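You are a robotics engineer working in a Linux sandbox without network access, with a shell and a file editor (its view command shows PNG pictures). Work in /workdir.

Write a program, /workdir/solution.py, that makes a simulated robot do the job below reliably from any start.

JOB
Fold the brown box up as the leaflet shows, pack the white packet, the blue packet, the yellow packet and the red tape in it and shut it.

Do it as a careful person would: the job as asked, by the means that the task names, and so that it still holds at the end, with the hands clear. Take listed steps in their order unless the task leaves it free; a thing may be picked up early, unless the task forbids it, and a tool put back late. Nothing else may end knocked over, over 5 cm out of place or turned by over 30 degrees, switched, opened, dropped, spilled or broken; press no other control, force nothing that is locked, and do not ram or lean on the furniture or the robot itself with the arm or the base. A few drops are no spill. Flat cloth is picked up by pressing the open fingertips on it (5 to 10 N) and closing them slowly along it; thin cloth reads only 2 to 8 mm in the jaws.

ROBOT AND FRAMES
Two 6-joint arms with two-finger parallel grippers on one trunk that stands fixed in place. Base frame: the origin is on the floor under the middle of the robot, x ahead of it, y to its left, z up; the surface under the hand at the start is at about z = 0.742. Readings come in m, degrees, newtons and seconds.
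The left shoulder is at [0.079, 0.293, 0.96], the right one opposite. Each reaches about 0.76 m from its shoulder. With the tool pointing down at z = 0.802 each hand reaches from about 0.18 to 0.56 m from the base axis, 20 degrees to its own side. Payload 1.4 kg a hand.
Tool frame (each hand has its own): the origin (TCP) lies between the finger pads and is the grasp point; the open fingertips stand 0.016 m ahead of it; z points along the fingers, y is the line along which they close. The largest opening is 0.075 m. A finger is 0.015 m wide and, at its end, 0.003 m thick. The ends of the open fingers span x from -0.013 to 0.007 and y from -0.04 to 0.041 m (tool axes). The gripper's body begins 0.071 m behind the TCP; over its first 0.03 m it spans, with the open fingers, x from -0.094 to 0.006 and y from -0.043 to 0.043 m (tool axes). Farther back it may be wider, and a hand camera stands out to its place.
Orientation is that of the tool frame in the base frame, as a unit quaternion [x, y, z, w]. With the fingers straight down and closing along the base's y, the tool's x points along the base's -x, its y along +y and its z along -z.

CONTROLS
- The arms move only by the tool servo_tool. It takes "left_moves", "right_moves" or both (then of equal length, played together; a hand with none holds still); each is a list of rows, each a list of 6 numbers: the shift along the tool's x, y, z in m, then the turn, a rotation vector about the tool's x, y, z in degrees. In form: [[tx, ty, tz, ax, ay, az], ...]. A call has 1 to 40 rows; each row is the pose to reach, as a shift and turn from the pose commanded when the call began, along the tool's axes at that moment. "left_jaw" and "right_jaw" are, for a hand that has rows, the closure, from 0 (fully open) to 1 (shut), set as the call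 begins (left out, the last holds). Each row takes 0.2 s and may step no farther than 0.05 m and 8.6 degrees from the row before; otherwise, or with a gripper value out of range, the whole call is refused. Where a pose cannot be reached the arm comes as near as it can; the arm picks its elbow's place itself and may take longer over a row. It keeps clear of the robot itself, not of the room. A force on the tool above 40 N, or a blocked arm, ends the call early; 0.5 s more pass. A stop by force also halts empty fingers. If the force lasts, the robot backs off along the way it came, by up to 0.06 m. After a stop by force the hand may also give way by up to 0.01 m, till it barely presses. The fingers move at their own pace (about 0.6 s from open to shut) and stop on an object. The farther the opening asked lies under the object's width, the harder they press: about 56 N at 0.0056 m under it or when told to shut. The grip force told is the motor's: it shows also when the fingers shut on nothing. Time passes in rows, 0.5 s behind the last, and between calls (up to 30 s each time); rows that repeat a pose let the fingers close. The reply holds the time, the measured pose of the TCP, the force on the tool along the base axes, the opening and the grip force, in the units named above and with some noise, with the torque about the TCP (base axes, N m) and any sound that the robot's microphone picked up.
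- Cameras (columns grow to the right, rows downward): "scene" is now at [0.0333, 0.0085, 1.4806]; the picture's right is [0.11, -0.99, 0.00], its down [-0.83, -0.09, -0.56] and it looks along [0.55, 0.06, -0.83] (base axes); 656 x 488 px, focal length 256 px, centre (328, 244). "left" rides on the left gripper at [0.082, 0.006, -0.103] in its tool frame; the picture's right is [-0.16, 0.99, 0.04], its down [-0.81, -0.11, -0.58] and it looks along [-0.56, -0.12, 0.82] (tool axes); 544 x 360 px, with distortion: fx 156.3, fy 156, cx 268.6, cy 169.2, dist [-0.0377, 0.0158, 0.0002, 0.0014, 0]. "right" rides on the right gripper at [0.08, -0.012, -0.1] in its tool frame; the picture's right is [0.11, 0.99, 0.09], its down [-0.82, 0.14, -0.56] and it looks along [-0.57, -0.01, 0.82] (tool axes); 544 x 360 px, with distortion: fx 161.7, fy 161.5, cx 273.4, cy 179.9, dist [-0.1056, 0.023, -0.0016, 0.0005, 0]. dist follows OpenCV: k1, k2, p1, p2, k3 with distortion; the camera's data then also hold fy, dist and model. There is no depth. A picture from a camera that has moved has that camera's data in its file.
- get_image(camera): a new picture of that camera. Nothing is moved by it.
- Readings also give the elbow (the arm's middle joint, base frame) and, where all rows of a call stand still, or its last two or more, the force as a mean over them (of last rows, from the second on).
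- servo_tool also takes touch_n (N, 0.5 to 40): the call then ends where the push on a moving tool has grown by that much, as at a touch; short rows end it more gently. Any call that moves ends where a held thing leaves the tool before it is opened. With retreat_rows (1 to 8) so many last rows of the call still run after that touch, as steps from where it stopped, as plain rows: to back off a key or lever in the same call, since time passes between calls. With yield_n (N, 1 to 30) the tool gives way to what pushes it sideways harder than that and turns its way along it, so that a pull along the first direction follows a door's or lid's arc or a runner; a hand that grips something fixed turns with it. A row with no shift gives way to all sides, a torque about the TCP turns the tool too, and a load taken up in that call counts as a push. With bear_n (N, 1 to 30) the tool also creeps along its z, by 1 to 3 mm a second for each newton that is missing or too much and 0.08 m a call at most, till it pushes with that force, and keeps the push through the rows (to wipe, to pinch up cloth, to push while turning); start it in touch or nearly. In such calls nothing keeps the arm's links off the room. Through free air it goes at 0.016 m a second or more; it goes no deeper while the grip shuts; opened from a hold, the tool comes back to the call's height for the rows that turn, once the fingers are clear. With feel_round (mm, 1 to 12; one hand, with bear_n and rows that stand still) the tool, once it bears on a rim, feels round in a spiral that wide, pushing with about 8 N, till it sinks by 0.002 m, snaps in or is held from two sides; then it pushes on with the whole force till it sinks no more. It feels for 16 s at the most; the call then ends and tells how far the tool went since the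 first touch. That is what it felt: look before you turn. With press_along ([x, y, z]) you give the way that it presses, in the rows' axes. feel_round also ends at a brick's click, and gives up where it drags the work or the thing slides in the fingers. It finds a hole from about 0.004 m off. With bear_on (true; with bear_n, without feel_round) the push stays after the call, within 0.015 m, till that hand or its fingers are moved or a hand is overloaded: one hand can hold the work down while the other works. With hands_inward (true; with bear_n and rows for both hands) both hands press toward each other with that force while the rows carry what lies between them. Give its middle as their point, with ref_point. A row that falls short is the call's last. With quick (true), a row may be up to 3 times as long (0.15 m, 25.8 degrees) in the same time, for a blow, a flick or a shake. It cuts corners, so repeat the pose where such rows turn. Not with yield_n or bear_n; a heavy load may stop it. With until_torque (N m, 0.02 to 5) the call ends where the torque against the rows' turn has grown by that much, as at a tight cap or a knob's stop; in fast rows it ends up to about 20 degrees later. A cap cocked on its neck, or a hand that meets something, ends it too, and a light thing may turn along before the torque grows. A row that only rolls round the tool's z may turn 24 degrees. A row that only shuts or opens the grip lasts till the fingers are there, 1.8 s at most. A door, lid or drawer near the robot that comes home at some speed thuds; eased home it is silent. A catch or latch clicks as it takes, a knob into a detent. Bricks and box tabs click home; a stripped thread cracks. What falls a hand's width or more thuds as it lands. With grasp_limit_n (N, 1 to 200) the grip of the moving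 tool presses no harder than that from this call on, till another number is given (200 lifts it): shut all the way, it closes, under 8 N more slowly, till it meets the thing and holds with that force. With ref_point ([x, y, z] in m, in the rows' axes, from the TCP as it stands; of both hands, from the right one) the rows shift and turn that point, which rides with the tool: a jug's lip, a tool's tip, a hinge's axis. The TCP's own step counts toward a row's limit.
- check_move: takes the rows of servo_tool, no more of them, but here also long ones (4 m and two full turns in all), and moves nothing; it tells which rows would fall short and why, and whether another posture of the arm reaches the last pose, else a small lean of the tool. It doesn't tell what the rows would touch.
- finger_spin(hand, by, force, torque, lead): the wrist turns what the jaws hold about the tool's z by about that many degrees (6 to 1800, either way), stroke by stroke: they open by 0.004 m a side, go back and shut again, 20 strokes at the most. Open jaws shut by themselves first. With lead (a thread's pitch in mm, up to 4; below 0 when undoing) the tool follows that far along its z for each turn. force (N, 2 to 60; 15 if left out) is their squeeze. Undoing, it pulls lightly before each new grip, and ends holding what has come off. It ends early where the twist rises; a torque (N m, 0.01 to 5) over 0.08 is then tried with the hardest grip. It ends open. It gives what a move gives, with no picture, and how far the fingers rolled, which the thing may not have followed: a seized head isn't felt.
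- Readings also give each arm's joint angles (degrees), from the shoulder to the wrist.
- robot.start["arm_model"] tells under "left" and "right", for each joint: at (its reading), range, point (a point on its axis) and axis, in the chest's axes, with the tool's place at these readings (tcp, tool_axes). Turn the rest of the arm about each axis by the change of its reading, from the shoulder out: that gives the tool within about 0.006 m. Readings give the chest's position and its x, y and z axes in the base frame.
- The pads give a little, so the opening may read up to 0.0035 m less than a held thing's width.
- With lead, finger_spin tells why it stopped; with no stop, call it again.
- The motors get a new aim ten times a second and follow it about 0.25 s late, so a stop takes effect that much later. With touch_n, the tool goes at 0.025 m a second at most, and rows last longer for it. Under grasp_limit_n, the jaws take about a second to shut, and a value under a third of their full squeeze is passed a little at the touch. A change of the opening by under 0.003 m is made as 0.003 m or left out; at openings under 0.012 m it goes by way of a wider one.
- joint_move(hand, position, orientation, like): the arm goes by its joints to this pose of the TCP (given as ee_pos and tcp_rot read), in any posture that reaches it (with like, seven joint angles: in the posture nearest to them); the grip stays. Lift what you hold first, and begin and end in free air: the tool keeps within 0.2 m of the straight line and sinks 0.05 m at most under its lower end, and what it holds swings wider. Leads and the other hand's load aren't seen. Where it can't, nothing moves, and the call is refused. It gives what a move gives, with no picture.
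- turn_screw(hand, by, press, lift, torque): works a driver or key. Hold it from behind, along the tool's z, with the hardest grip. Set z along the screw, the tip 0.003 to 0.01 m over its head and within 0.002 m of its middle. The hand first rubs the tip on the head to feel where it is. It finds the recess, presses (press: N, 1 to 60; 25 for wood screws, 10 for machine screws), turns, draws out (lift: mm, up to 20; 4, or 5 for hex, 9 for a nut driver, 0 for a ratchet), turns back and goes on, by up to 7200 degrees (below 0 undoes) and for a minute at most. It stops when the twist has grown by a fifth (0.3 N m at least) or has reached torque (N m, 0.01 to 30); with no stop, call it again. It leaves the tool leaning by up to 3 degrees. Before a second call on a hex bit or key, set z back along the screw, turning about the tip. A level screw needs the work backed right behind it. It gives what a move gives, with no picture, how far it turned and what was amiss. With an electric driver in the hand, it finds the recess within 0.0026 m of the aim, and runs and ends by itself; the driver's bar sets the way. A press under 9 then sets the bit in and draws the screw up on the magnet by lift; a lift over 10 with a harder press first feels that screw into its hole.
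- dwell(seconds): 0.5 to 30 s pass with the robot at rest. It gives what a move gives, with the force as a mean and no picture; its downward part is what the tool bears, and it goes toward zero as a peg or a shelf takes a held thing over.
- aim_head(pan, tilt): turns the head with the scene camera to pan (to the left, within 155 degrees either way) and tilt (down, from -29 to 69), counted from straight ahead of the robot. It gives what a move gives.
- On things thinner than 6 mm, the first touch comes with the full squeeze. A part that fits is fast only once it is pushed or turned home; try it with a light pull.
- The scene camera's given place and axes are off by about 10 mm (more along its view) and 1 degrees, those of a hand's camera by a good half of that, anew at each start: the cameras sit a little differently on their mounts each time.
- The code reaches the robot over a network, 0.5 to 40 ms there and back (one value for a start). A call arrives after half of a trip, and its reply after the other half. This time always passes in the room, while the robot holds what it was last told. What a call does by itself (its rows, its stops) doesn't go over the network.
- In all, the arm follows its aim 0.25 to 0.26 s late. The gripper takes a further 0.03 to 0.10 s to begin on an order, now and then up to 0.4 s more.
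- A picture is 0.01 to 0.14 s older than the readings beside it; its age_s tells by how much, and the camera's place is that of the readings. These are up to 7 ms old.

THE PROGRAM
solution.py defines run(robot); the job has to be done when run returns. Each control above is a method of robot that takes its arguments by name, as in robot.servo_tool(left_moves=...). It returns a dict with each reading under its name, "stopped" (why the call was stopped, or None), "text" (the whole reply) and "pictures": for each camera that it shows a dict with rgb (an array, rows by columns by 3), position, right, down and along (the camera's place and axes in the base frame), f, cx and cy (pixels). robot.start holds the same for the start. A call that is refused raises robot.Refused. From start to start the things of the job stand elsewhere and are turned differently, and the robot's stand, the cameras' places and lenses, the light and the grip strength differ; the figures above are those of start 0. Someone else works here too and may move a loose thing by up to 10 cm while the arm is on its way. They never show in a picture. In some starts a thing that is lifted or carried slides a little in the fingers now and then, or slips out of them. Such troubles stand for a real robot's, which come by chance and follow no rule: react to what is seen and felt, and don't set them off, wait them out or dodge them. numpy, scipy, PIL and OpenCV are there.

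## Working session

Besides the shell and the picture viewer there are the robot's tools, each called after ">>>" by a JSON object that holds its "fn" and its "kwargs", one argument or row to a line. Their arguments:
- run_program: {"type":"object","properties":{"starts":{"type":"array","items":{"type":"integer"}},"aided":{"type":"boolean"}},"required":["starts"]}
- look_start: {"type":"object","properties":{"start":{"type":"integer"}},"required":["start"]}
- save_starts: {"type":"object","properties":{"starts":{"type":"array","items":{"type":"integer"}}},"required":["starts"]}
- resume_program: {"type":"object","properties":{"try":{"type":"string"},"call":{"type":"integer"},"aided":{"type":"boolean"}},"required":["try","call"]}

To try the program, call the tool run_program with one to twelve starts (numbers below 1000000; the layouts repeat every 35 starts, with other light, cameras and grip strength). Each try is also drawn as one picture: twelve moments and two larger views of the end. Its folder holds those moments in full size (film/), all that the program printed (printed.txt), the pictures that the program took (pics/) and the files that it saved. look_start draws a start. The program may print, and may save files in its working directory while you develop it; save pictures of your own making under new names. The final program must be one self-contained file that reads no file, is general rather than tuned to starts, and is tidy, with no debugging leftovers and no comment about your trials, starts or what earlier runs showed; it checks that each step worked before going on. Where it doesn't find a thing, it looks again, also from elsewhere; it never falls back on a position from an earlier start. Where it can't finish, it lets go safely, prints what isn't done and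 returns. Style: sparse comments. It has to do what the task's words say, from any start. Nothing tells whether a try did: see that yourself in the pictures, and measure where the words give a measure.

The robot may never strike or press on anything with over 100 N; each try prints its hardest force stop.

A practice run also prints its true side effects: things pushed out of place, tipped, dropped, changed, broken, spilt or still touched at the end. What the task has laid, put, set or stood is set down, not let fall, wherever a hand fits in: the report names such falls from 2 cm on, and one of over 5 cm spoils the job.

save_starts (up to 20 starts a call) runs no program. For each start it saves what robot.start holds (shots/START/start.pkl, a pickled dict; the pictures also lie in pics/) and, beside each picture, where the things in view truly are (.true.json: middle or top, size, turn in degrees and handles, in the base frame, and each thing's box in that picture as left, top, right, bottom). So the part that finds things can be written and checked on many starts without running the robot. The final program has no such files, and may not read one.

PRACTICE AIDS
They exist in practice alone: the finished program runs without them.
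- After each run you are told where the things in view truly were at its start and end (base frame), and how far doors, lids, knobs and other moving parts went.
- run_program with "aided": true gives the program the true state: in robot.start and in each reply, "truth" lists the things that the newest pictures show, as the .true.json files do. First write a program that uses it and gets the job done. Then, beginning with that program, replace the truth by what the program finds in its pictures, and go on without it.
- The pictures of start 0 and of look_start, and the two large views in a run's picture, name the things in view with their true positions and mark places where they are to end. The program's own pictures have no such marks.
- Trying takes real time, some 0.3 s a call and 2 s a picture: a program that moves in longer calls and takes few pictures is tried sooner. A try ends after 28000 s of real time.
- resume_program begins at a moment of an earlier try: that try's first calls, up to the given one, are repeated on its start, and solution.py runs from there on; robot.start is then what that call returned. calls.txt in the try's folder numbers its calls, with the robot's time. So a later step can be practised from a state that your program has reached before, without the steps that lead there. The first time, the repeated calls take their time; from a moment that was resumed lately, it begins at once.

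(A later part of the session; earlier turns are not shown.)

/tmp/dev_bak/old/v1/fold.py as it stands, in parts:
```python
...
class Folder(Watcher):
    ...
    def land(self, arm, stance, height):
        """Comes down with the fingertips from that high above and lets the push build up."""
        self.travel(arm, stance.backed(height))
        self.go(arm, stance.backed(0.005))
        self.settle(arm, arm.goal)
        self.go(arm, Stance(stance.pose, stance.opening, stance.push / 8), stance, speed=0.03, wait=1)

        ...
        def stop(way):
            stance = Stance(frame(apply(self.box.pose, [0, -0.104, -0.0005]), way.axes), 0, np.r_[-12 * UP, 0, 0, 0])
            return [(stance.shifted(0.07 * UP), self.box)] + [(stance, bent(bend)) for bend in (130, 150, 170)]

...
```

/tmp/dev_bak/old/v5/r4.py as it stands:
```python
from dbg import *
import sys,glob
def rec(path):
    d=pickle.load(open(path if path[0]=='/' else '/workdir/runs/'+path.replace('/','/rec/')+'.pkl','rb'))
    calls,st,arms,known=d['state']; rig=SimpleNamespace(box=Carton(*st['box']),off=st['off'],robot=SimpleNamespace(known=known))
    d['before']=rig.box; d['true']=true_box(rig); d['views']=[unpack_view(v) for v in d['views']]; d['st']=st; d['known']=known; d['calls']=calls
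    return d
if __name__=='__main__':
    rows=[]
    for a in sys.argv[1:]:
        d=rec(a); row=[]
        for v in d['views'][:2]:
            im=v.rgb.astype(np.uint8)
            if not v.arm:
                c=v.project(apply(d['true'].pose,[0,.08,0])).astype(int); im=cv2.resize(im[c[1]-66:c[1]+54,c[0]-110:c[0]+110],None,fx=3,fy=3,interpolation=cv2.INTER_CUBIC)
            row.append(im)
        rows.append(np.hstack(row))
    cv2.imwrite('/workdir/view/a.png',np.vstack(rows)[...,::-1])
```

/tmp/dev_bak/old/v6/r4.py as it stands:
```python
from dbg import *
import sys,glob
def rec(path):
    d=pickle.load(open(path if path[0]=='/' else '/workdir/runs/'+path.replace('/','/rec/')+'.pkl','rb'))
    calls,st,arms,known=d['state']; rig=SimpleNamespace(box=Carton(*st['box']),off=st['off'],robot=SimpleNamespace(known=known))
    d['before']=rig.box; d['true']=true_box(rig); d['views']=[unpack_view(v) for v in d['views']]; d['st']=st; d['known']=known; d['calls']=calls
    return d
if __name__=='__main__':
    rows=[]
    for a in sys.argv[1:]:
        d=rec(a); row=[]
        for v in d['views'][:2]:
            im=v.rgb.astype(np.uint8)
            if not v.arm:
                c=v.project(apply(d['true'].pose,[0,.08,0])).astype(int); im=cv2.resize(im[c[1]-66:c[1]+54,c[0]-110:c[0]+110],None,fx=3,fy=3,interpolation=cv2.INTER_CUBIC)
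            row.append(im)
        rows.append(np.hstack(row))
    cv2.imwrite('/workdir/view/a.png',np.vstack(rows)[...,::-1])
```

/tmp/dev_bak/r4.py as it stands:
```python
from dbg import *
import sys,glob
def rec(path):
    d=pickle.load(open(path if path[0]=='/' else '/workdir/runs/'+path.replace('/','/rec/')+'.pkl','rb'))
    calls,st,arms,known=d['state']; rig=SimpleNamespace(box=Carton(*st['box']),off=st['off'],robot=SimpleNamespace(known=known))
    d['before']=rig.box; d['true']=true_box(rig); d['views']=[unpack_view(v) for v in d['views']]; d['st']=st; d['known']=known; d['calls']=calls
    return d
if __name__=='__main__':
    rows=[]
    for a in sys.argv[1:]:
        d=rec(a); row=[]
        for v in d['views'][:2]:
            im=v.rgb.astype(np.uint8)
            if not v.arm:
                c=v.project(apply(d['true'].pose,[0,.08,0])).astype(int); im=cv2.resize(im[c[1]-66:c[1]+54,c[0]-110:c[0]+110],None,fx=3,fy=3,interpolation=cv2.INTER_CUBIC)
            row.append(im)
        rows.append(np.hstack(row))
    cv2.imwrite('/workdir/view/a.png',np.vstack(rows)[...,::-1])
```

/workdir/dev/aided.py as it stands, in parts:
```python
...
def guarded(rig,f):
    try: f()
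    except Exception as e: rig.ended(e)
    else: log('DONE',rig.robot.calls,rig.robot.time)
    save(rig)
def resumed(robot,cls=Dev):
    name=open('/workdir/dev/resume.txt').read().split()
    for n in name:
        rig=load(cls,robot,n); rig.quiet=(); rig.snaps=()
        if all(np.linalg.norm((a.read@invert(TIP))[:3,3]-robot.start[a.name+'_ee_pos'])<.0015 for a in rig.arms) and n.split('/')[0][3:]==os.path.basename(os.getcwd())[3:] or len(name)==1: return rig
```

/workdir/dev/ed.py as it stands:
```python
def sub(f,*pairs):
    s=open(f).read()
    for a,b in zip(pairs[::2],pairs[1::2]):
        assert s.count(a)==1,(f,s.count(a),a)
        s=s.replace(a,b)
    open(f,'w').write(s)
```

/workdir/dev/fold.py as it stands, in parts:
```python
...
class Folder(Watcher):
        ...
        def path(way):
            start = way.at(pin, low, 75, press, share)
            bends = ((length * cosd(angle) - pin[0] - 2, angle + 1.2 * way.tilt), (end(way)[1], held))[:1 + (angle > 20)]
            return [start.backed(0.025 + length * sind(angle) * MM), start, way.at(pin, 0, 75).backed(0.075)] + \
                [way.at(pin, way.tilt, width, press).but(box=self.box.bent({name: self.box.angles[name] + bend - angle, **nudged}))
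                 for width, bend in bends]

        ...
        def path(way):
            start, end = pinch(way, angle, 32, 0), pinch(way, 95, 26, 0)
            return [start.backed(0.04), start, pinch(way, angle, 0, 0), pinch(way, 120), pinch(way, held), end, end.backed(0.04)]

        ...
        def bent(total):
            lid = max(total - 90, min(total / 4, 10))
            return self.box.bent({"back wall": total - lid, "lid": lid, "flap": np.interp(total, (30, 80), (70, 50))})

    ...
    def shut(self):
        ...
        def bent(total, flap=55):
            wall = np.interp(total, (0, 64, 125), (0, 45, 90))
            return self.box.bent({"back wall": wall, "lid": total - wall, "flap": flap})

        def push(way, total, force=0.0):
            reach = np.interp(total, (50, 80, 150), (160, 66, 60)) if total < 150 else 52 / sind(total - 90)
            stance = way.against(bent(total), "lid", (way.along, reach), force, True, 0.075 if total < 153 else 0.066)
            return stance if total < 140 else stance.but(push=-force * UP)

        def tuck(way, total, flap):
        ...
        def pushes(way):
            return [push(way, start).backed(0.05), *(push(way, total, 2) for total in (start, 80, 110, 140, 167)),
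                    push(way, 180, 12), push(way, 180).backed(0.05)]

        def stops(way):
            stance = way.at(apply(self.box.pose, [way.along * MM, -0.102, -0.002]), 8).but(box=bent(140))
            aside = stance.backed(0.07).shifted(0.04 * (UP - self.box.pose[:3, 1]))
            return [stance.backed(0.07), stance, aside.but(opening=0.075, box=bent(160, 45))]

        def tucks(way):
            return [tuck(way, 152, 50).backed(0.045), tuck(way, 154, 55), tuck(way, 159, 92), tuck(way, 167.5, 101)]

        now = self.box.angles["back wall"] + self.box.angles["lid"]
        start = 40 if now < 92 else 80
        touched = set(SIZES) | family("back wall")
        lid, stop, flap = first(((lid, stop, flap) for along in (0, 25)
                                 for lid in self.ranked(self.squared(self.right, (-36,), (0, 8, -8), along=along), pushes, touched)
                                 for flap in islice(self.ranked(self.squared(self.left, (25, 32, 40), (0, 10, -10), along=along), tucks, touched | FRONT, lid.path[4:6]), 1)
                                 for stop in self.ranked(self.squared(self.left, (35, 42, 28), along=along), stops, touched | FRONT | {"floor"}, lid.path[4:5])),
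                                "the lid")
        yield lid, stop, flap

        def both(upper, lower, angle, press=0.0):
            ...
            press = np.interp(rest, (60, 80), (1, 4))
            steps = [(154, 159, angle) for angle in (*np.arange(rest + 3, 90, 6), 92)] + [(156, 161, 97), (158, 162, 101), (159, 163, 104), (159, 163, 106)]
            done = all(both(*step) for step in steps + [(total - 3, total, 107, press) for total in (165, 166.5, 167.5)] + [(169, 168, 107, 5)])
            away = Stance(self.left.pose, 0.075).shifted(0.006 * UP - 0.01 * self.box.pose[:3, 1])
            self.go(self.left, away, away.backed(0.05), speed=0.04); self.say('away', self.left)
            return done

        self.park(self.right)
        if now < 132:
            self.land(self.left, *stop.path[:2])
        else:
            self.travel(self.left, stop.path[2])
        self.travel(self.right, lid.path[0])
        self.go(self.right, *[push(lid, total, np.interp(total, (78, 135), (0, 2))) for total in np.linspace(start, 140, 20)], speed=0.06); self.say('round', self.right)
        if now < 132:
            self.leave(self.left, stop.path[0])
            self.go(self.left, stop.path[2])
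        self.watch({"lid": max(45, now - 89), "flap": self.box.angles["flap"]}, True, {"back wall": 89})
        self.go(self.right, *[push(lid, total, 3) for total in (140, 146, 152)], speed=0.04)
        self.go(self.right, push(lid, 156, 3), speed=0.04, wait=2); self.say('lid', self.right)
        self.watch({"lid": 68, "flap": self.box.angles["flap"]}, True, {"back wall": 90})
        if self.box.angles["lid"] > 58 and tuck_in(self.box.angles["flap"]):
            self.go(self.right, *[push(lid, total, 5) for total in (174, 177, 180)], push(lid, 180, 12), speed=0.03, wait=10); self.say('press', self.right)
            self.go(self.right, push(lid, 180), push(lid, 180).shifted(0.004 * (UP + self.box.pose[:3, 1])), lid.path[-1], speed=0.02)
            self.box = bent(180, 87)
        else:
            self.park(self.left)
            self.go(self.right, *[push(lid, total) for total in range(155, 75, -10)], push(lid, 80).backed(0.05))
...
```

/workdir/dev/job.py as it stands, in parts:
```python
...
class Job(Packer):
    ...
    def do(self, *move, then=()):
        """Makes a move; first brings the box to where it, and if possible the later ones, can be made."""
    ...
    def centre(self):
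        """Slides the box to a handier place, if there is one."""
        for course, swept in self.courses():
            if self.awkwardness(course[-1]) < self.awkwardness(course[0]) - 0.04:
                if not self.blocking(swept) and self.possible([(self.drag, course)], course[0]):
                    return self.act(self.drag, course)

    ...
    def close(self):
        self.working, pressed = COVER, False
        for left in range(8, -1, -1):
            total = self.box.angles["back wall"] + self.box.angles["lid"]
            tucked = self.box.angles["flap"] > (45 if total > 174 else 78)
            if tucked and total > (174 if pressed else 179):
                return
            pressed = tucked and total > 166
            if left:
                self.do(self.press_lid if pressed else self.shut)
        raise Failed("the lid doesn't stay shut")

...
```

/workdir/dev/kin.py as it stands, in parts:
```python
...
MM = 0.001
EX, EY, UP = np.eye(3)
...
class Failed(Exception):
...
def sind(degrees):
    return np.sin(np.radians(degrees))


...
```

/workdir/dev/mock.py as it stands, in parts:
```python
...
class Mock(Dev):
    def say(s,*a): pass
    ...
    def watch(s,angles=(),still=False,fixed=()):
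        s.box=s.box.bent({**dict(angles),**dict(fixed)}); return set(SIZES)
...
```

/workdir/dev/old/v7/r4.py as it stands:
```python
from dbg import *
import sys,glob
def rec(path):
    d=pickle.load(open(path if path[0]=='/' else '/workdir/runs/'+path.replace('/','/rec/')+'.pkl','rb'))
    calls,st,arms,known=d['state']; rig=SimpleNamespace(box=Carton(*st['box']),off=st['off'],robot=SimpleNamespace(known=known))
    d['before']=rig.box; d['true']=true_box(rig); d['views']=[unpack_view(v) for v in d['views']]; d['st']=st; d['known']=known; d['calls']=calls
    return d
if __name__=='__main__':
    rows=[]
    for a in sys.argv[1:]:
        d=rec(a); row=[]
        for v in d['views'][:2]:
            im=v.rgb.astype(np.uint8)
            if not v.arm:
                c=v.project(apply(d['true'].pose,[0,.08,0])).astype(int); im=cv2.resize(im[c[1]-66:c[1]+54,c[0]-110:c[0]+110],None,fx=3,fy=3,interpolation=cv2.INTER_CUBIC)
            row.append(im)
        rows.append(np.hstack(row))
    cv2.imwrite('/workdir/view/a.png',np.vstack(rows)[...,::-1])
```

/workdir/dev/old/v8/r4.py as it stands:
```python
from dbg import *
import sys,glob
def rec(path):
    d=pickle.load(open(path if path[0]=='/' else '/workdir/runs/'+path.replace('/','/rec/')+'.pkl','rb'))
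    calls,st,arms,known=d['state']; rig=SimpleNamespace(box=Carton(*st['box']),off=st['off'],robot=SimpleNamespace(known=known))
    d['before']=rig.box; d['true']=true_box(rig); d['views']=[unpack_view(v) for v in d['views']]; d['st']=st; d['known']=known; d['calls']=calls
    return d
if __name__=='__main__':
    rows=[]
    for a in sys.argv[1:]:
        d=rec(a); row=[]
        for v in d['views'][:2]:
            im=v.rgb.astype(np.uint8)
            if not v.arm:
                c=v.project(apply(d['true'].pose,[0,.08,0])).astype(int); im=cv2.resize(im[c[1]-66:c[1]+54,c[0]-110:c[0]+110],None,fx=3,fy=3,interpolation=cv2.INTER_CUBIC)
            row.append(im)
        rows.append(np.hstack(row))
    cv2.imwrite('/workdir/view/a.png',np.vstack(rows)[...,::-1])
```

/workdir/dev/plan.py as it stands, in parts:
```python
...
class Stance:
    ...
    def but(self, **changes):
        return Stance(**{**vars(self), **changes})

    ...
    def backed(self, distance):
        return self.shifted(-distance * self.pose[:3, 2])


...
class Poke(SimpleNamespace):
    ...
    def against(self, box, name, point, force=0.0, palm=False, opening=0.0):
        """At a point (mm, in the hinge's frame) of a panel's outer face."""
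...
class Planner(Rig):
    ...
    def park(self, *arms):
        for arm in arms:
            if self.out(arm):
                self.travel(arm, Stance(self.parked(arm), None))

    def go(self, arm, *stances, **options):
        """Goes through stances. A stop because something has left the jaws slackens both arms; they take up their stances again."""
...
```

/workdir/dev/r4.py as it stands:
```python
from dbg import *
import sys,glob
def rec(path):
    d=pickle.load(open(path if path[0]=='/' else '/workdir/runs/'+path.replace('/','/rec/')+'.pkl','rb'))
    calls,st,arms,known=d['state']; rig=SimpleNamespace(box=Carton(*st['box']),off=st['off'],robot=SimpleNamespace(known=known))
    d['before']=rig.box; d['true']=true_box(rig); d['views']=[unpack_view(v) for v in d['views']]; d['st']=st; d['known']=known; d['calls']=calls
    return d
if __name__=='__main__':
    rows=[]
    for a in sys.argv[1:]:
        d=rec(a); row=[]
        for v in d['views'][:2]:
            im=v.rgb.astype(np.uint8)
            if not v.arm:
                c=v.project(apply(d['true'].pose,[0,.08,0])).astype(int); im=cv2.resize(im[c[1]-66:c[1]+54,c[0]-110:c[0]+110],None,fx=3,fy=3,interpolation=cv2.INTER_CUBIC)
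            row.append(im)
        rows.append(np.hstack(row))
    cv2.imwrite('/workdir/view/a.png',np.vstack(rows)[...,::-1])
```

```bash
cd /workdir/dev; cat plan.py
```

```text
from rig import *

# ---------------------------------------------------------------- planning


class Stance:
    """A hand's pose and opening, the force and torque that it pushes with, and the box as it then is."""

    def __init__(self, pose, opening=0.0, push=(), box=None):
        self.pose, self.opening, self.push, self.box = pose, opening, np.r_[push, np.zeros(6)][:6], box

    def but(self, **changes):
        return Stance(**{**vars(self), **changes})

    def shifted(self, shift):
        return self.but(pose=frame(shift) @ self.pose, push=())

    def backed(self, distance):
        return self.shifted(-distance * self.pose[:3, 2])


class Straddle(SimpleNamespace):
    """A way to hold the jaws across a crease. Places are (out, up) in mm from the crease."""

    def at(self, inner, tilt, opening, press=0.0, share=0.0, moment=0.0, drag=0.0):
        """The inner fingertip at a place; the press acts that share of the way to the outer one."""
        axes = turn(tilt * EX)
        across = axes[:, 1] * opening * MM
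        middle = np.r_[self.along, inner] * MM + across / 2 + axes[:, 2] * 7.5 * MM * abs(sind(self.lean))
        pose = self.hinge @ frame(middle, axes @ turn(self.lean * EY) @ turn(self.flip * UP) @ DOWN)
        torque = np.cross(self.hinge[:3, :3] @ across * (share - 0.5), -press * UP) + moment * self.hinge[:3, 0]
        return Stance(pose, opening * MM, np.r_[-press * UP - drag * self.hinge[:3, 1], torque])

    def around(self, box, name, radius, opening=0.0):
        """The fingers to both sides of a panel, that far from its crease."""
        way = Straddle(**{**vars(self), "hinge": box.frames[name] @ PANELS[name].hinge})
        return way.at((radius, opening / 2), -90, opening).but(box=box)


class Poke(SimpleNamespace):
    """A way to hold the fingers, with fixed axes, against the card."""

    EDGES = np.vstack([np.linspace(FINGER[k], FINGER[k + 4], 25) * [1, sign, 1] for k in (1, 3) for sign in (1, -1)])

    def at(self, place, press=0.0, opening=0.0):
        """The fingertips' lowest corner at the height of a place."""
        rise = np.abs(self.axes[2, :2]) @ [0.0075, 0.003 + opening / 2]
        return Stance(frame(place + rise * UP, self.axes), opening, -press * UP)

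    def against(self, box, name, point, force=0.0, palm=False, opening=0.0):
        """At a point (mm, in the hinge's frame) of a panel's outer face."""
        panel, face = PANELS[name], box.frames[name]
        axes = face[:3, :3].T @ self.axes
        tip = apply(panel.hinge, np.r_[point, 0] * MM) - np.sign(self.axes[2, 1]) * axes[:, 1] * opening / 2
        hand = np.vstack([self.EDGES, *[KNUCKLE, KNUCKLE * [1, -1, 1]] * palm])
        edges = (tip + np.vstack([hand + np.sign(hand) * EY * opening / 2, *[PALM] * palm]) @ axes.T) / MM
        sunk = np.max(edges[panel.outside(edges) < 0, 2]) + CARD / 2
        return Stance(frame(apply(face, tip - sunk * MM * UP), self.axes), opening, force * face[:3, 2], box)


def first(ways, what):
    for way in ways:
        return way
    raise NoWay(f"no hand gets at {what}")


class Planner(Rig):
    demand, whim, setbacks, snag, ignored = 0.0, 0.0, 0, 0, ()
    random = np.random.default_rng(0)

    def other(self, arm):
        return self.left if arm is self.right else self.right

    def straddles(self, name, places, leans=(0,), tilts=(0,), arms=None):
        hinge = self.box.crease(name)[0]
        return [Straddle(arm=arm, hinge=hinge, along=along, flip=flip, lean=lean, tilt=tilt,
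                         cost=abs(lean) / 60 + abs(along - places[0]) / 400 + (tilts[0] - tilt) / 25)
                for arm, along, flip, lean, tilt in product(arms or self.arms, places, (0, 180), leans, tilts)]

    def pokes(self, place, leans=(15, 0, 30, 42), rolls=(0, -45, 45, -90, 90), banks=(0,), arms=None):
        """Ways that lean out from the shoulder."""
        ways = []
        for arm, lean, roll, bank in product(arms or self.arms, leans, rolls, banks):
            heading = np.degrees(np.arctan2(*(place - arm.points[0])[1::-1]))
            axes = turn(heading * UP) @ turn(-lean * EY) @ turn(bank * EX) @ turn(roll * UP) @ DOWN
            ways.append(Poke(arm=arm, axes=axes, place=place, cost=(abs(lean - leans[0]) + abs(bank)) / 60 + abs(roll) / 400))
            ways[-1].dbg = lean, roll, bank  #D
        return ways

    def squared(self, arm, tilts, leans=(0, 15, -15, 30, -30, 40), spins=(0, 180), **more):
        """Ways that are square to the box: tilted toward its front and leaning toward its right."""
        return [Poke(arm=arm, axes=self.box.pose[:3, :3] @ turn(tilt * EX) @ turn(lean * EY) @ turn(spin * UP) @ DOWN,
                     dbg=(tilt, lean, spin),  #D
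                     cost=abs(lean) / 60 + abs(tilt - tilts[0]) / 40, **more) for tilt, lean, spin in product(tilts, leans, spins)]

    def clutter(self, but=()):
        return np.vstack([self.beyond] + [thing.cloud for name, thing in self.things.items() if name not in (*but, *self.ignored)])

    def on_table(self, points):
        """How far inside the table's edges points lie."""
        local = apply(invert(self.table), points)[..., :2]
        return np.min(np.minimum(local - TABLE[0] * MM, TABLE[2] * MM - local))

    def room(self, arm, angles, opening, cloud, touched, others):
        """How free a posture is: under 0 it is barred, from 1 on it is roomy."""
        shape = Shape(arm, angles, opening, arm.base(angles))
        lowest = min(shape.corners[8:, 2].min(), (shape.balls[:, 2] - shape.RADII).min())
        farthest = max((shape.corners @ self.table[:3, 0]).max(), (shape.balls @ self.table[:3, 0] + shape.RADII).max())
        rooms = (shape.from_trunk() - 0.02, shape.distance(self.leaflet) - 0.01, lowest - self.table[2, 3] - 0.006,
                 self.table[:3, 3] @ self.table[:3, 0] + TABLE[1, 0] * MM - farthest,
                 min(map(shape.from_arm, others)) - 0.025, 2 * (shape.distance(cloud) - 0.003),
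                 2 * (shape.distance(touched, fingers=False) - 0.003))
        self.why = "plate leaflet table wall arm things touched".split()[np.argmin(rooms)]  #D
        return min(rooms) / 0.015

    def ease(self, arm, path, touched, others):
        """The least room along a path of stances, looked for first where the last path was barred."""
        least, rolls = 1.0, np.zeros(len(path))
        for k in np.roll(range(len(path)), -self.snag):
            stance, box = path[k], path[k].box or self.box
            angles, margin = arm.solve(stance.pose)
            self.why = "reach"  #D
            if margin > 0 and np.any(stance.push):
                (asked, give), force = arm.motors(stance.pose, stance.push), stance.push[:3]
                asked = asked + give
                margin = min(margin, arm.margin(asked), 8 * (24.6 - np.abs(give).max()))
                least = min(least, Shape(arm, asked, stance.opening).from_trunk() / 0.015 - 1)
                if least < self.demand: self.why = "virtual"  #D
                if force[2] < -6:
                    least = min(least, self.on_table(stance.pose[:3, 3] + np.cross(force, stance.push[3:]) / (force @ force)) / 0.015 - 0.7)
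                    if least < self.demand and self.why == "reach": self.why = "edge"  #D
            least, rolls[k] = min(least, (margin - 1) / 8), angles[5]
            if least >= self.demand:
                cloud = np.vstack([self.clutter(touched), box.cloud(set(PANELS) - set(touched))])
                least = min(least, self.room(arm, angles, stance.opening, cloud, box.cloud(set(PANELS) & set(touched)), others))
            if least < self.demand:
                self.snag = k
                return -1
        return -1 if np.any(np.abs(np.diff(rolls)) > 120) else least

    def ranked(self, ways, path, touched=(), beside=None):
        """The ways that are free along their paths, best first. The other arm is parked or at the stances beside."""
        others = {self.other(arm): [self.shape(arm, stance.pose, stance.opening) for stance in beside or [Stance(self.parked(arm))]]
                  for arm in self.arms}
        whim = max(self.whim, 0.4 * min(self.setbacks - 1, 3))
        queue = sorted((way.cost - 1 + whim * self.random.random(), k, False) for k, way in enumerate(ways))
        while queue:
            cost, k, tried = heapq.heappop(queue)
            way = ways[k]
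            if tried:
                yield way
                continue
            way.path = path(way)
            ease = self.ease(way.arm, way.path, touched, others[way.arm])
            way.ease = ease; WHYS[self.why] = WHYS.get(self.why, 0) + 1  #D
            if ease >= self.demand:
                heapq.heappush(queue, (cost + 1 - ease, k, True))

    def pins(self, way, spots, force, beside=None):
        """Ways for the other hand to hold the box down at one of the spots (mm on the flat blank)."""
        def path(pin):
            stance = pin.at(pin.place, force)
            return [stance.backed(0.08), stance.backed(0.04), *(stance.but(box=other.box) for other in beside[1:] if other.box), stance]

        beside = beside or way.path[::len(way.path) // 6 + 1] + way.path[-1:]
        ways = [pin for spot in spots for pin in self.pokes(apply(self.box.pose, np.r_[spot, CARD / 2] * MM),
                                                            banks=(0, -20, 20, -35, 35), arms=[self.other(way.arm)])]
        touched = {name for name, panel in PANELS.items() if panel.outside(np.array(spots)).min() < 0}
        return self.ranked(ways, path, touched, beside)

    def pinned(self, ways, spots, force):
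        return ((way, pin) for way in islice(ways, 3) for pin in self.pins(way, spots, force))

    def travel(self, arm, stance):
        """Takes a hand through free air to a stance."""
        start, end = arm.solve(arm.goal)[0], arm.solve(stance.pose)[0]
        other = self.shape(self.other(arm), self.other(arm).goal, self.other(arm).opening)
        cloud, opening, table = np.vstack([self.clutter(), self.box.cloud()]), max(arm.opening, stance.opening or 0), self.table[2, 3]

        def room(angles):
            tips = apply(arm.base(angles) @ arm.forward(angles), [[0, -opening / 2, 0], [0, opening / 2, 0]])
            return min(self.room(arm, angles, opening, cloud, cloud[:0], [other]), (tips[:, 2].min() - table) / 0.015)

        def raised(pose, height):
            place = np.r_[pose[:2, 3], max(pose[2, 3], table + height)]
            return np.clip(arm.solve(frame(place, pose[:3, :3]))[0], *(arm.range + [10, -10]).T)

        def drawn_in(angles, posture):
            return np.r_[angles[0], posture, angles[5]]

        routes = [[]] + [[raised(arm.goal, h), raised(stance.pose, h)] for h in (0.1, 0.15, 0.22)]
        routes += [[route[0], drawn_in(start, posture), drawn_in(end, posture), route[1]]
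                   for posture in ([15, 95, 65, 90], [-10, 105, 50, 90], [-20, 85, 50, 90]) for route in routes[1:3]]
        ends, best = (room(start), room(end)), (-np.inf, None)
        for tries in range(300):
            if tries >= len(routes):
                varied = (best[1] or routes[1]) + self.random.normal(size=(len(best[1]) or 2, 6)) * [8, 12, 12, 15, 8, 15]
                routes.append(list(np.clip(varied, *(arm.range + [10, -10]).T)))
            stops = [start, *routes[tries], end]
            path = np.vstack([np.linspace(a, b, int(np.max(np.abs(b - a) / [2, 2, 2, 5, 5, 8])) + 2) for a, b in zip(stops, stops[1:])])
            away = [np.max(np.abs(path - angles) / [4, 4, 4, 10, 10, 20], 1) for angles in (start, end)]
            wanted = np.minimum(1.5, np.minimum(ends[0] + away[0] / 2, ends[1] + away[1] / 2) - 0.3)
            spare = np.inf
            for k in self.random.permutation(len(path)):
                if (spare := min(spare, room(path[k]) - wanted[k])) <= best[0]:
                    break
            else:
                best = spare, routes[tries]
            if best[0] >= -tries / 400:
                break
        if best[0] < 0 or tries > 9: log('  travel lacks %.1f' % best[0], tries, len(best[1]), arm.name, np.round(ends, 1))  #D
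        if best[0] < -1.6:
            raise NoWay(f"the {arm.name} arm has no free way")
        reply = self.swing(arm, stance.pose, best[1], stance.opening)
        if reply["stopped"] or "leant" in reply["text"]:
            raise Setback(f"the {arm.name} arm met something on its way")
        if np.abs(arm.inverse(arm.read)[0] - arm.motors(stance.pose)[0]).max() > 0.8:
            self.jump(arm, stance.pose)

    def park(self, *arms):
        for arm in arms:
            if self.out(arm):
                self.travel(arm, Stance(self.parked(arm), None))

    def go(self, arm, *stances, **options):
        """Goes through stances. A stop because something has left the jaws slackens both arms; they take up their stances again."""
        jaws, other = options.pop("jaws", {arm: stances[-1].opening}), self.other(arm)
        paths, kept = {arm: [(stance.pose, stance.push) for stance in stances]}, [(other.goal, other.push)]
        for _ in range(4):
            stopped = self.move(paths, jaws=jaws, **options)["stopped"]
            if "held thing" not in (stopped or "") or arm.opening < 0.0012:
                break
            paths = {arm: paths[arm][-1:], other: kept}
        if stopped:
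            raise Setback(f"the {arm.name} hand was stopped")

    def land(self, arm, above, stance):
        """Comes down to a stance and lets its push build up."""
        self.travel(arm, above)
        self.go(arm, stance.shifted(0.005 * unit((above.pose - stance.pose)[:3, 3])))
        self.settle(arm, arm.goal)
        light = unit(stance.push) * min(np.linalg.norm(stance.push), 4.5)
        self.go(arm, *(stance.but(push=light * k / 3) for k in range(4)), stance, speed=0.013, wait=1)

    def leave(self, arm, above):
        self.go(arm, above.but(pose=blend(arm.goal, above.pose, 0.02)), above)

    def lift_off(self, arm, above):
        """Draws the open jaws off the card. Card that springs against them would be taken along, so they open wider on the way."""
        self.go(arm, above.but(pose=blend(arm.goal, above.pose, 0.3), opening=0.075), wait=2)
        self.go(arm, above, jaws=None)

    def insist(self, arm, stance, most, what):
        """Goes to a stance against a load, pushing with as much as it takes up to a limit."""
        for _ in range(5):
            push = arm.push + 0.7 * arm.lack()
            self.go(arm, stance.but(push=push * most / max(np.linalg.norm(push), most)), speed=0.04)
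            if gap(arm.pose, arm.goal)[0] < 0.005:
                break
        if gap(arm.pose, arm.goal)[0] > 0.012 or arm.opening > stance.opening + 0.005:
            raise Setback(what + " jams")

    def withdraw(self):
        """Takes the load off the hands, then lets go and takes them off the work."""
        stances = {arm: Stance(arm.pose, min(arm.opening + 0.024 * (arm.opening > 0.0005), 0.075))
                   for arm in self.arms if self.out(arm)}
        if stances:
            rise = np.clip(self.table[2, 3] + 0.1 - min(arm.pose[2, 3] for arm in stances), 0.01, 0.1)
            self.move({arm: [here.pose, here.backed(0.003).pose] for arm, here in stances.items()}, wait=2)
            for back, up in ((0.005, 0), (rise / 2, rise / 2)):
                self.move({arm: here.backed(back).shifted(up * UP).pose for arm, here in stances.items()},
                          jaws={arm: here.opening for arm, here in stances.items()}, wait=2, grasp_limit_n=200)
```

```bash
cd /workdir/dev; cat x7.py x2.py t13.py t12.py; sed -n 90,140p dbg.py; cat aided.py | head -30
```

```text
from aided import *
def run(robot):
    s=resumed(robot)
    guarded(s,lambda:(s.pack(),s.close(),s.park(*s.arms)))
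from aided import *
def run(robot):
    rig=Dev(Spy(robot)); rig.quiet=QUIET
    guarded(rig,rig.work)
from mock import *
os.makedirs('/tmp/mock/t',exist_ok=True); os.chdir('/tmp/mock/t'); open('log.txt','w'); t0=time.time()
s=load(Mock,None,sys.argv[1]); s.robot=Fake(None); s.stop=os.environ.get('STOP'); s.width=0
try: eval(sys.argv[2])
except Failed as e: print(repr(e))
print(open('log.txt').read(),time.time()-t0)
from top import *
ims=[]
for k in sys.argv[1:]:
    s=load(Mock,None,k); s.robot=Fake(None); ims.append(top(s)[:,80:])
cv2.imwrite('/workdir/view/a.png',np.hstack(ims))
        shift=six(invert(expected.pose)@b.pose)[[0,1,5]]
        if np.abs(shift).max()>6: out+=' moved%.0f,%.0f/%.0f'%tuple(shift)
        T=None
        if r.truth:
            if not hasattr(self,'off'): t=r.known['brown box']; self.off=b.pose@invert(frame([*t['centre'][:2],b.pose[2,3]],turn(UP*t['yaw'])))
            T=true_box(self); e=six(invert(T.pose)@b.pose)[[0,1,5]]; fresh={pname(t) for t in r.truth}|{pname({'name':k}) for k,c in r.age.items() if c>r.calls-3}
            if np.abs(e*[1,1,2]).max()>4: out+=' POSE!%.0f,%.0f/%.0f'%tuple(e)
        for n in NAMES[1:]:
            bad=T and n in fresh and abs(T.angles[n]-b.angles[n])>8 and n not in fixed
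            if n in fit.leads or bad: out+=f' {SHORT[n]}={b.angles[n]:.0f}'+(f'/{T.angles[n]:.0f}' if T and n in fresh else '')+'!'*bool(bad)+(f'?{fit.doubt(n):.0f}' if n in unsure else '')
        log(out); self.record('box',evidence,dict(angles=expected.angles,names=names,fixed=fixed,fit=(b.pose,b.angles)))
    def record(self,kind,evidence,more):
        os.makedirs('rec',exist_ok=True)
        pickle.dump(dict(kind=kind,views=[pack_view(e.view) for e in evidence],state=state_of(self),age=dict(self.robot.age),**more),open(f'rec/{self.robot.calls}.pkl','wb'))
    def spotted(self,name,find,seen):
        r=self.robot; e=np.zeros(3)
        if r.truth and hasattr(self,'off') and name in self.things and r.age.get(name,0)>r.calls-3: e=six(invert(true_thing(self,name,self.things[name].pose).pose)@self.things[name].pose)[[0,1,5]]
        if np.abs(e).max()>7 or find.shown>.5 and find.fit<.6: log(f'  {r.calls} spot {name[0]} {seen} fit {find.fit:.2f} shown {find.shown:.1f} col {find.colour:.2f}',e)
    def census(self):
        if self.robot.truth and not hasattr(self,'off'): t=self.robot.known['brown box']; self.off=self.box.pose@invert(frame([*t['centre'][:2],self.box.pose[2,3]],turn(UP*t['yaw'])))
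        c=self.robot.calls; missing=Job.census(self)
        if missing or self.robot.calls>c+4: log('  census',self.robot.calls-c,missing)
        return missing
    def sightings(self,evidence):
        if evidence and not os.path.exists(f'rec/{self.robot.calls}.pkl'): self.record('thing',evidence,{})
        return Job.sightings(self,evidence)
def pack_view(v,k=1): return dict(rgb=cv2.imencode('.png',(k*v.rgb).astype(np.uint8))[1],focal=v.focal,centre=v.centre,dist=v.dist,given=v.given,pose=v.pose,arm=getattr(v.arm,'name',v.arm),angles=v.angles,hidden=np.packbits(v.hidden))
def unpack_view(d):
    v=View.__new__(View); v.__dict__.update(d); v.rgb=(v.rgb if v.rgb.ndim==3 else cv2.imdecode(v.rgb,1)).astype(np.float32); v.hidden=np.unpackbits(v.hidden).reshape(v.rgb.shape[:2]); return v
from dbg import *
QUIET=('tilt','press','close','start','squeeze','stand','pinched','dragged','break','over','lift')
def guarded(rig,f):
    try: f()
    except Exception as e: rig.ended(e)
    else: log('DONE',rig.robot.calls,rig.robot.time)
    save(rig)
def resumed(robot,cls=Dev):
    name=open('/workdir/dev/resume.txt').read().split()
    for n in name:
        rig=load(cls,robot,n); rig.quiet=(); rig.snaps=()
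        if all(np.linalg.norm((a.read@invert(TIP))[:3,3]-robot.start[a.name+'_ee_pos'])<.0015 for a in rig.arms) and n.split('/')[0][3:]==os.path.basename(os.getcwd())[3:] or len(name)==1: return rig
```

```bash
cd /workdir/dev; rm -f ../view/a.png; ls ../runs/112_start530/pics | grep png | awk -F_ '$1>=795 && $1<=820' | tr '\n' ' '; sed -n 797,812p ../runs/112_start530/calls.txt | cut -c1-150; python3 r4.py 112_start530/800 112_start530/804
```

```text
807_left.png 809_left.png 812_left.png 814_left.png 816_left.png 797 1854.7 s servo_tool
798 1858.8 s servo_tool
799 1858.8 s get_image
800 1858.9 s get_image
801 1864.8 s servo_tool
802 1864.9 s get_image
803 1869.6 s servo_tool
804 1869.7 s get_image
805 1874.9 s servo_tool
806 1878.5 s servo_tool
807 1883.8 s servo_tool
808 1883.8 s get_image
809 1886.6 s servo_tool
810 1887.7 s servo_tool
811 1887.8 s get_image
812 1894.6 s servo_tool
```

View /workdir/view/a.png

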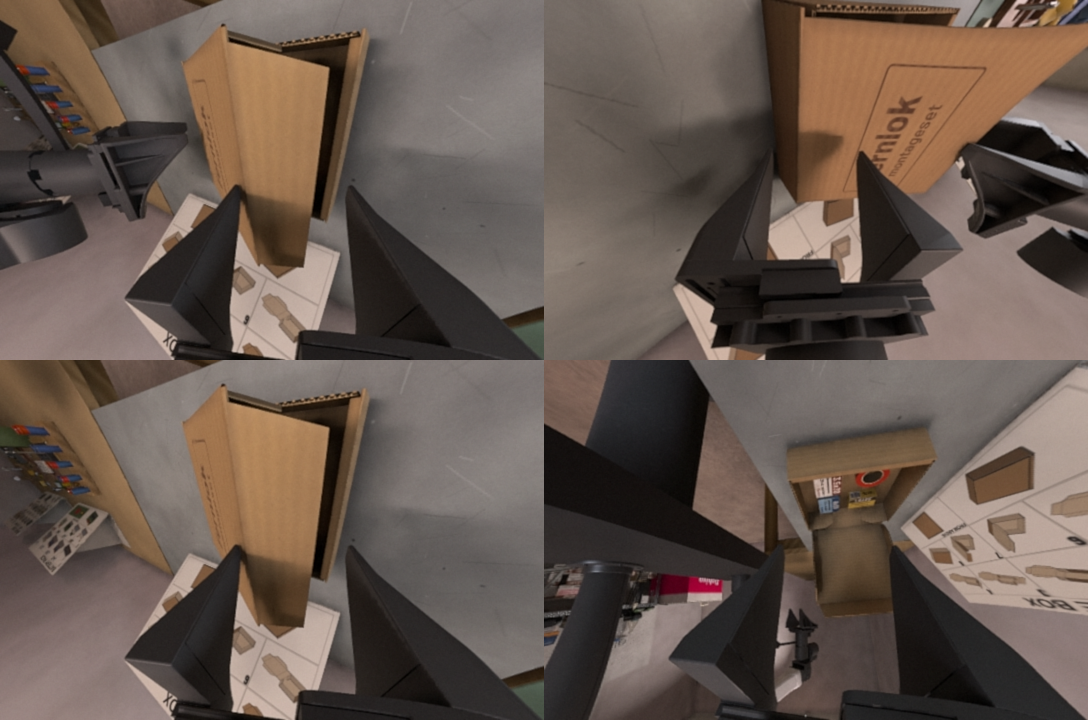

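```bash
cd /workdir/dev; mkdir -p old/v9; cp *.py old/v9/; cat > e_.py <<'EOF'
from ed import sub
sub('fold.py','''            wall = np.interp(total, (0, 64, 125), (0, 45, 90))
            return self.box.bent({"back wall": wall, "lid": total - wall, "flap": flap})

        def push(way, total, force=0.0):
            reach = np.interp(total, (50, 80, 150), (160, 66, 60)) if total < 150 else 52 / sind(total - 90)
            stance = way.against(bent(total), "lid", (way.along, reach), force, True, 0.075 if total < 153 else 0.066)
            return stance if total < 140 else stance.but(push=-force * UP)
''','''            wall = min(np.interp(total, (0, 64, 125), (0, 45, 90)), total - min(self.box.angles["lid"], 55))
            return self.box.bent({"back wall": wall, "lid": total - wall, "flap": flap})

        def push(way, total, force=0.0):
            reach = np.interp(total, (50, 80, 150), (160, 66, 60)) if total < 150 else 52 / sind(total - 90)
            stance = way.against(bent(total), "lid", (way.along, reach), force, True, 0.075 if total < 153 else 0.066)
            return stance if total < 140 else stance.but(push=-force * UP)

        def round_to(way, total):
            """A lid whose crease has given is pushed close to that crease, or its wings come down before the back wall is up."""
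            force = np.interp(total, (78, 135), (0, 2))
            if not limp:
                return push(way, total, force)
            return way.against(bent(total), "lid", (way.along, np.interp(total, (50, 85), (160, 12))), force, True, 0.022)
''','''            return [push(way, start).backed(0.05), *(push(way, total, 2) for total in (start, 80, 110, 140, 167)),
                    push(way, 180, 12), push(way, 180).backed(0.05)]
''','''            return [round_to(way, start).backed(0.05), *(round_to(way, total) for total in (start, 85, 110, up)),
                    push(way, 167, 2), push(way, 180, 12), push(way, 180).backed(0.05)]
''','''.but(box=bent(140))
''','''.but(box=bent(up))
''','''        start = 40 if now < 92 else 80
''','''        limp = self.box.angles["lid"] > 26
        start, up = 40 if now < 92 else 80, 148 if limp else 140
''','''        if now < 132:
            self.land(self.left, *stop.path[:2])''','''        if now < 158:
            self.land(self.left, *stop.path[:2])''','''        self.go(self.right, *[push(lid, total, np.interp(total, (78, 135), (0, 2))) for total in np.linspace(start, 140, 20)], speed=0.06); self.say('round', self.right)
        if now < 132:
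''','''        self.go(self.right, *[round_to(lid, total) for total in np.linspace(start, up, 20)], speed=0.06); self.say('round', self.right)
        for reach in (24, 36, 48, 60) if limp else ():
            self.go(self.right, lid.against(bent(up), "lid", (lid.along, reach), 2, True, (reach + 7) * MM), speed=0.04); self.say('wide', self.right)
        if now < 158:
''','''        self.watch({"lid": max(45, now - 89), "flap": self.box.angles["flap"]}, True, {"back wall": 89})
        self.go(self.right, *[push(lid, total, 3) for total in (140, 146, 152)], speed=0.04)
        self.go(self.right, push(lid, 156, 3)''','''        self.watch({"lid": max(up - 95, now - 89), "flap": self.box.angles["flap"]}, True, {"back wall": 89})
        if not limp:
            self.go(self.right, *[push(lid, total, 3) for total in (140, 146, 152)], speed=0.04)
        self.go(self.right, push(lid, 156, 3)''')
sub('job.py','''            if left:
                self.do(self.press_lid if pressed else self.shut)
''','''            if left < 8 and not pressed:
                self.centre()
            if left:
                self.do(self.press_lid if pressed else self.shut)
''')
EOF
python3 e_.py; cat > x7.py <<'EOF'
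from aided import *
def run(robot):
    s=resumed(robot); n=[0]; do=s.do
    def once(*a,**k):
        n[0]+=1
        if n[0]>2: raise Failed('enough')
        return do(*a,**k)
    s.do=once; s.quiet=('both',)
    guarded(s,lambda:(s.close(),s.park(*s.arms)))
EOF
echo "112_start530/876 112_start576/866" > resume.txt; bash b.sh aided x7; cat mock.py | head -50; for k in 112_start530/876 112_start576/866; do STOP=shut OMP_NUM_THREADS=1 timeout 200 python3 t13.py $k 's.close()'; done
```

```text
from dbg import *
import sys, kin, traceback
class Fake:
    calls=0; Refused=KeyError; known={}
    def __init__(s,st): s.start=st
    def dwell(s,**k): pass
class Mock(Dev):
    def say(s,*a): pass
    def send(s,rows,jaws=None,**o):
        for a,r in rows.items():
            a.aim=r[-1]; q,g=a.motors(a.goal,a.push); a.read=a.forward(q+g*SAG/(SAG+SOFTNESS))
            if jaws and a in jaws: a.opening=jaws[a] or {10:s.width,25:.003,38:.003}.get(o.get('grasp_limit_n'),0)
        return dict(stopped=None,text="")
    def planned(s,m,a,w):
        s.robot.calls+=1; Dev.planned(s,m,a,w)
        if m.__name__==s.stop: raise Failed('stop')
        if m.__name__=='carry': s.width=w[1].width
    def jump(s,a,p): a.goal=a.aim=p; a.read=a.forward(a.motors(p)[0])
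    def watch(s,angles=(),still=False,fixed=()):
        s.box=s.box.bent({**dict(angles),**dict(fixed)}); return set(SIZES)
    def prepare(s): pass
    def census(s): s.park(*s.arms)
    def dwell(s,t): pass
def setup(n):
    R=np.random.default_rng(n); noisy=n>34; n%=35
    L=pickle.load(open('/workdir/dev/layouts.pkl','rb'))[n]
    m=Mock(Fake(pickle.load(open(f'/workdir/shots/{n}/start.pkl','rb')))); m.width=0
    m.box=Carton(L['b']@frame([0,0,.0015])); F={1:(355,29),3:(355,24),16:(358,-212),21:(353,-22),31:(333,-44)}.get(n,(355,0)); F=frame(np.r_[F,0]*MM); m.furnish(L['t'],L['t']@F)
    m.things={k:Thing(k,frame([*t['centre'][:2],L['z']],turn(UP*t['yaw']))) for k,t in L['T'].items() if k in SIZES}
    if noisy:
        W=frame(R.uniform(-1,1,3)*[.005,.005,.004],turn(UP*R.normal()))
        m.box=Carton(W@m.box.pose); m.things={k:t.moved(W) for k,t in m.things.items()}
        m.furnish(W@m.table@frame(R.normal(size=3)*[.004,.004,0]),W@m.table@F@frame([R.normal()*.003,0,0]))
        for a in m.arms: a.offsets=R.normal(size=6)*[.4,.7,.7,1.2,1.2,3.5]; a.shift=R.normal(size=3)*[.008,.004,.003]
    for a in m.arms: m.jump(a,m.parked(a))
    return m
if __name__=='__main__':
  for n in map(int,sys.argv[1:]):
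    os.makedirs(f'/tmp/mock/{n}',exist_ok=True); os.chdir(f'/tmp/mock/{n}'); open('log.txt','w'); t0=time.time()
    m=setup(n); res='ok'; m.stop=os.environ.get('STOP')
    m.work()
    if hasattr(m,'fault'): res=f'FAILED {m.fault} {WHYS}'
    T=open('log.txt').read()
    print(n,'%.0fs'%(time.time()-t0),'drags',T.count(' drag'),'carries',T.count(' carry'),'slides',T.count(' slide'),'lacks',T.count('lacks'),res,flush=True)
Failed('stop')
1 shut r(-36,0,180,0)0.7 l(35,0,180,0)1.0 l(25,0,180,0)1.0
 0.07866334915161133
Failed('stop')
1 shut r(-36,8,180,0)0.7 l(35,0,180,0)1.0 l(25,0,180,0)1.0
 0.07132554054260254
```

>>> {"fn": "resume_program", "kwargs": {
  "try": "112_start530",
  "call": 876,
  "aided": true
}}

```text
start 530: the program crashed; ended at 2051 s after 0 calls; force stops 1, the hardest at 40 N; side effects: none; picture: runs/113_start530/film.png
truly, at the start (base frame, m): brown box middle [0.421, -0.077, 0.745], turned 163.0 degrees; white packet middle [0.515, 0.177, 0.754], turned 179.0 degrees; brown box inside top [0.42, -0.079, 0.746], turned 163.0 degrees; blue packet middle [0.367, 0.182, 0.754], turned -46.0 degrees; yellow packet middle [0.616, 0.233, 0.753], turned 89.0 degrees; red tape middle [0.442, 0.253, 0.753], turned -165.0 degrees; large buffing wheel middle [0.293, 0.37, 0.75], turned -107.0 degrees; small buffing wheel middle [0.36, 0.387, 0.75], turned -89.0 degrees; knurled nut middle [0.425, 0.366, 0.751], turned 128.0 degrees; medium buffing wheel middle [0.219, 0.392, 0.75], turned -52.0 degrees; brown box right side middle [0.309, -0.043, 0.745], turned to 0.0 degrees (shut 90.0, open 0.0); brown box right back ear middle [0.273, -0.16, 0.745], turned to 0.0 degrees (shut 90.0, open 0.0); brown box right front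 ear middle [0.344, 0.074, 0.745], turned to -0.0 degrees (shut 90.0, open 0.0); brown box back wall middle [0.385, -0.194, 0.745], turned to -0.0 degrees (shut 90.0, open 0.0); brown box inner wall middle [0.473, 0.094, 0.745], turned to -0.0 degrees (shut 90.0, open 0.0); brown box wall top middle [0.465, 0.067, 0.745], turned to -0.0 degrees (shut 90.0, open 0.0)
truly, at the end (base frame, m): brown box middle [0.429, -0.005, 0.745], turned -177.0 degrees; white packet middle [0.388, 0.018, 0.757], turned -86.0 degrees; brown box inside top [0.429, -0.007, 0.746], turned -177.0 degrees; blue packet middle [0.392, -0.049, 0.757], turned -86.0 degrees; yellow packet middle [0.461, -0.053, 0.756], turned 4.0 degrees; red tape middle [0.461, 0.029, 0.756], turned 46.0 degrees; brown box left lid wing middle [0.518, -0.089, 0.872], turned to 96.8 degrees (shut 90.0, open 0.0); brown box wall top middle [0.423, 0.088, 0.795], turned to 94.4 degrees (shut 90.0, open 0.0); brown box lid flap middle [0.432, -0.076, 0.973], turned to 46.6 degrees (shut 90.0, open 0.0); brown box left side middle [0.52, 0.0, 0.77], turned to 89.7 degrees (shut 90.0, open 0.0); brown box lid middle [0.435, -0.114, 0.873], turned to 52.2 degrees (shut 90.0, open 0.0); brown box inner wall middle [0.424, 0.084, 0.77], turned to 84.8 degrees (shut 90.0, open 0.0); brown box front wall middle [0.423, 0.091, 0.77], turned to 89.5 degrees (shut 90.0, open 0.0); brown box left back ear middle [0.497, -0.094, 0.77], turned to 92.1 degrees (shut 90.0, open 0.0); brown box right lid wing middle [0.348, -0.098, 0.872], turned to 95.0 degrees (shut 90.0, open 0.0); brown box right side middle [0.337, -0.01, 0.77], turned to 90.3 degrees (shut 90.0, open 0.0)
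truly, parts that move: brown box right side turns from 90 (shut) to 0 (open) degrees: 0 at the start, 0 to 146.5 on the way, 90.3 at the end; brown box right back ear turns from 90 (shut) to 0 (open) degrees: 0 at the start, -23.5 to 156.7 on the way, 92.4 at the end; brown box right front ear turns from 90 (shut) to 0 (open) degrees: -0 at the start, -23.2 to 149.7 on the way, 89.6 at the end; brown box back wall turns from 90 (shut) to 0 (open) degrees: -0 at the start, -0.5 to 90.5 on the way, 50.5 at the end; brown box inner wall turns from 90 (shut) to 0 (open) degrees: -0 at the start, -0 to 109.4 on the way, 84.8 at the end; brown box wall top turns from 90 (shut) to 0 (open) degrees: -0 at the start, -0.1 to 98.1 on the way, 94.4 at the end; brown box right lid wing turns from 90 (shut) to 0 (open) degrees: 0 at the start, 0 to 162.1 on the way, 95 at the end; brown box front wall turns from 90 (shut) to 0 (open) degrees: -0 at the start, -0.1 to 90.6 on the way, 89.5 at the end
Traceback (most recent call last):
  File "solution.py", line 2555, in run
    guarded(s,lambda:(s.close(),s.park(*s.arms)))
    ~~~~~~~^^^^^^^^^^^^^^^^^^^^^^^^^^^^^^^^^^^^^^
  File "solution.py", line 2540, in guarded
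    save(rig)
    ~~~~^^^^^
  File "solution.py", line 2450, in save
    os.makedirs('st',exist_ok=True); pickle.dump(state_of(rig), open(f'st/{name or rig.robot.calls}.pkl', 'wb'))
                                     ~~~~~~~~~~~^^^^^^^^^^^^^^^^^^^^^^^^^^^^^^^^^^^^^^^^^^^^^^^^^^^^^^^^^^^^^^^^
AttributeError: Can't get local object 'run.<locals>.once'
```

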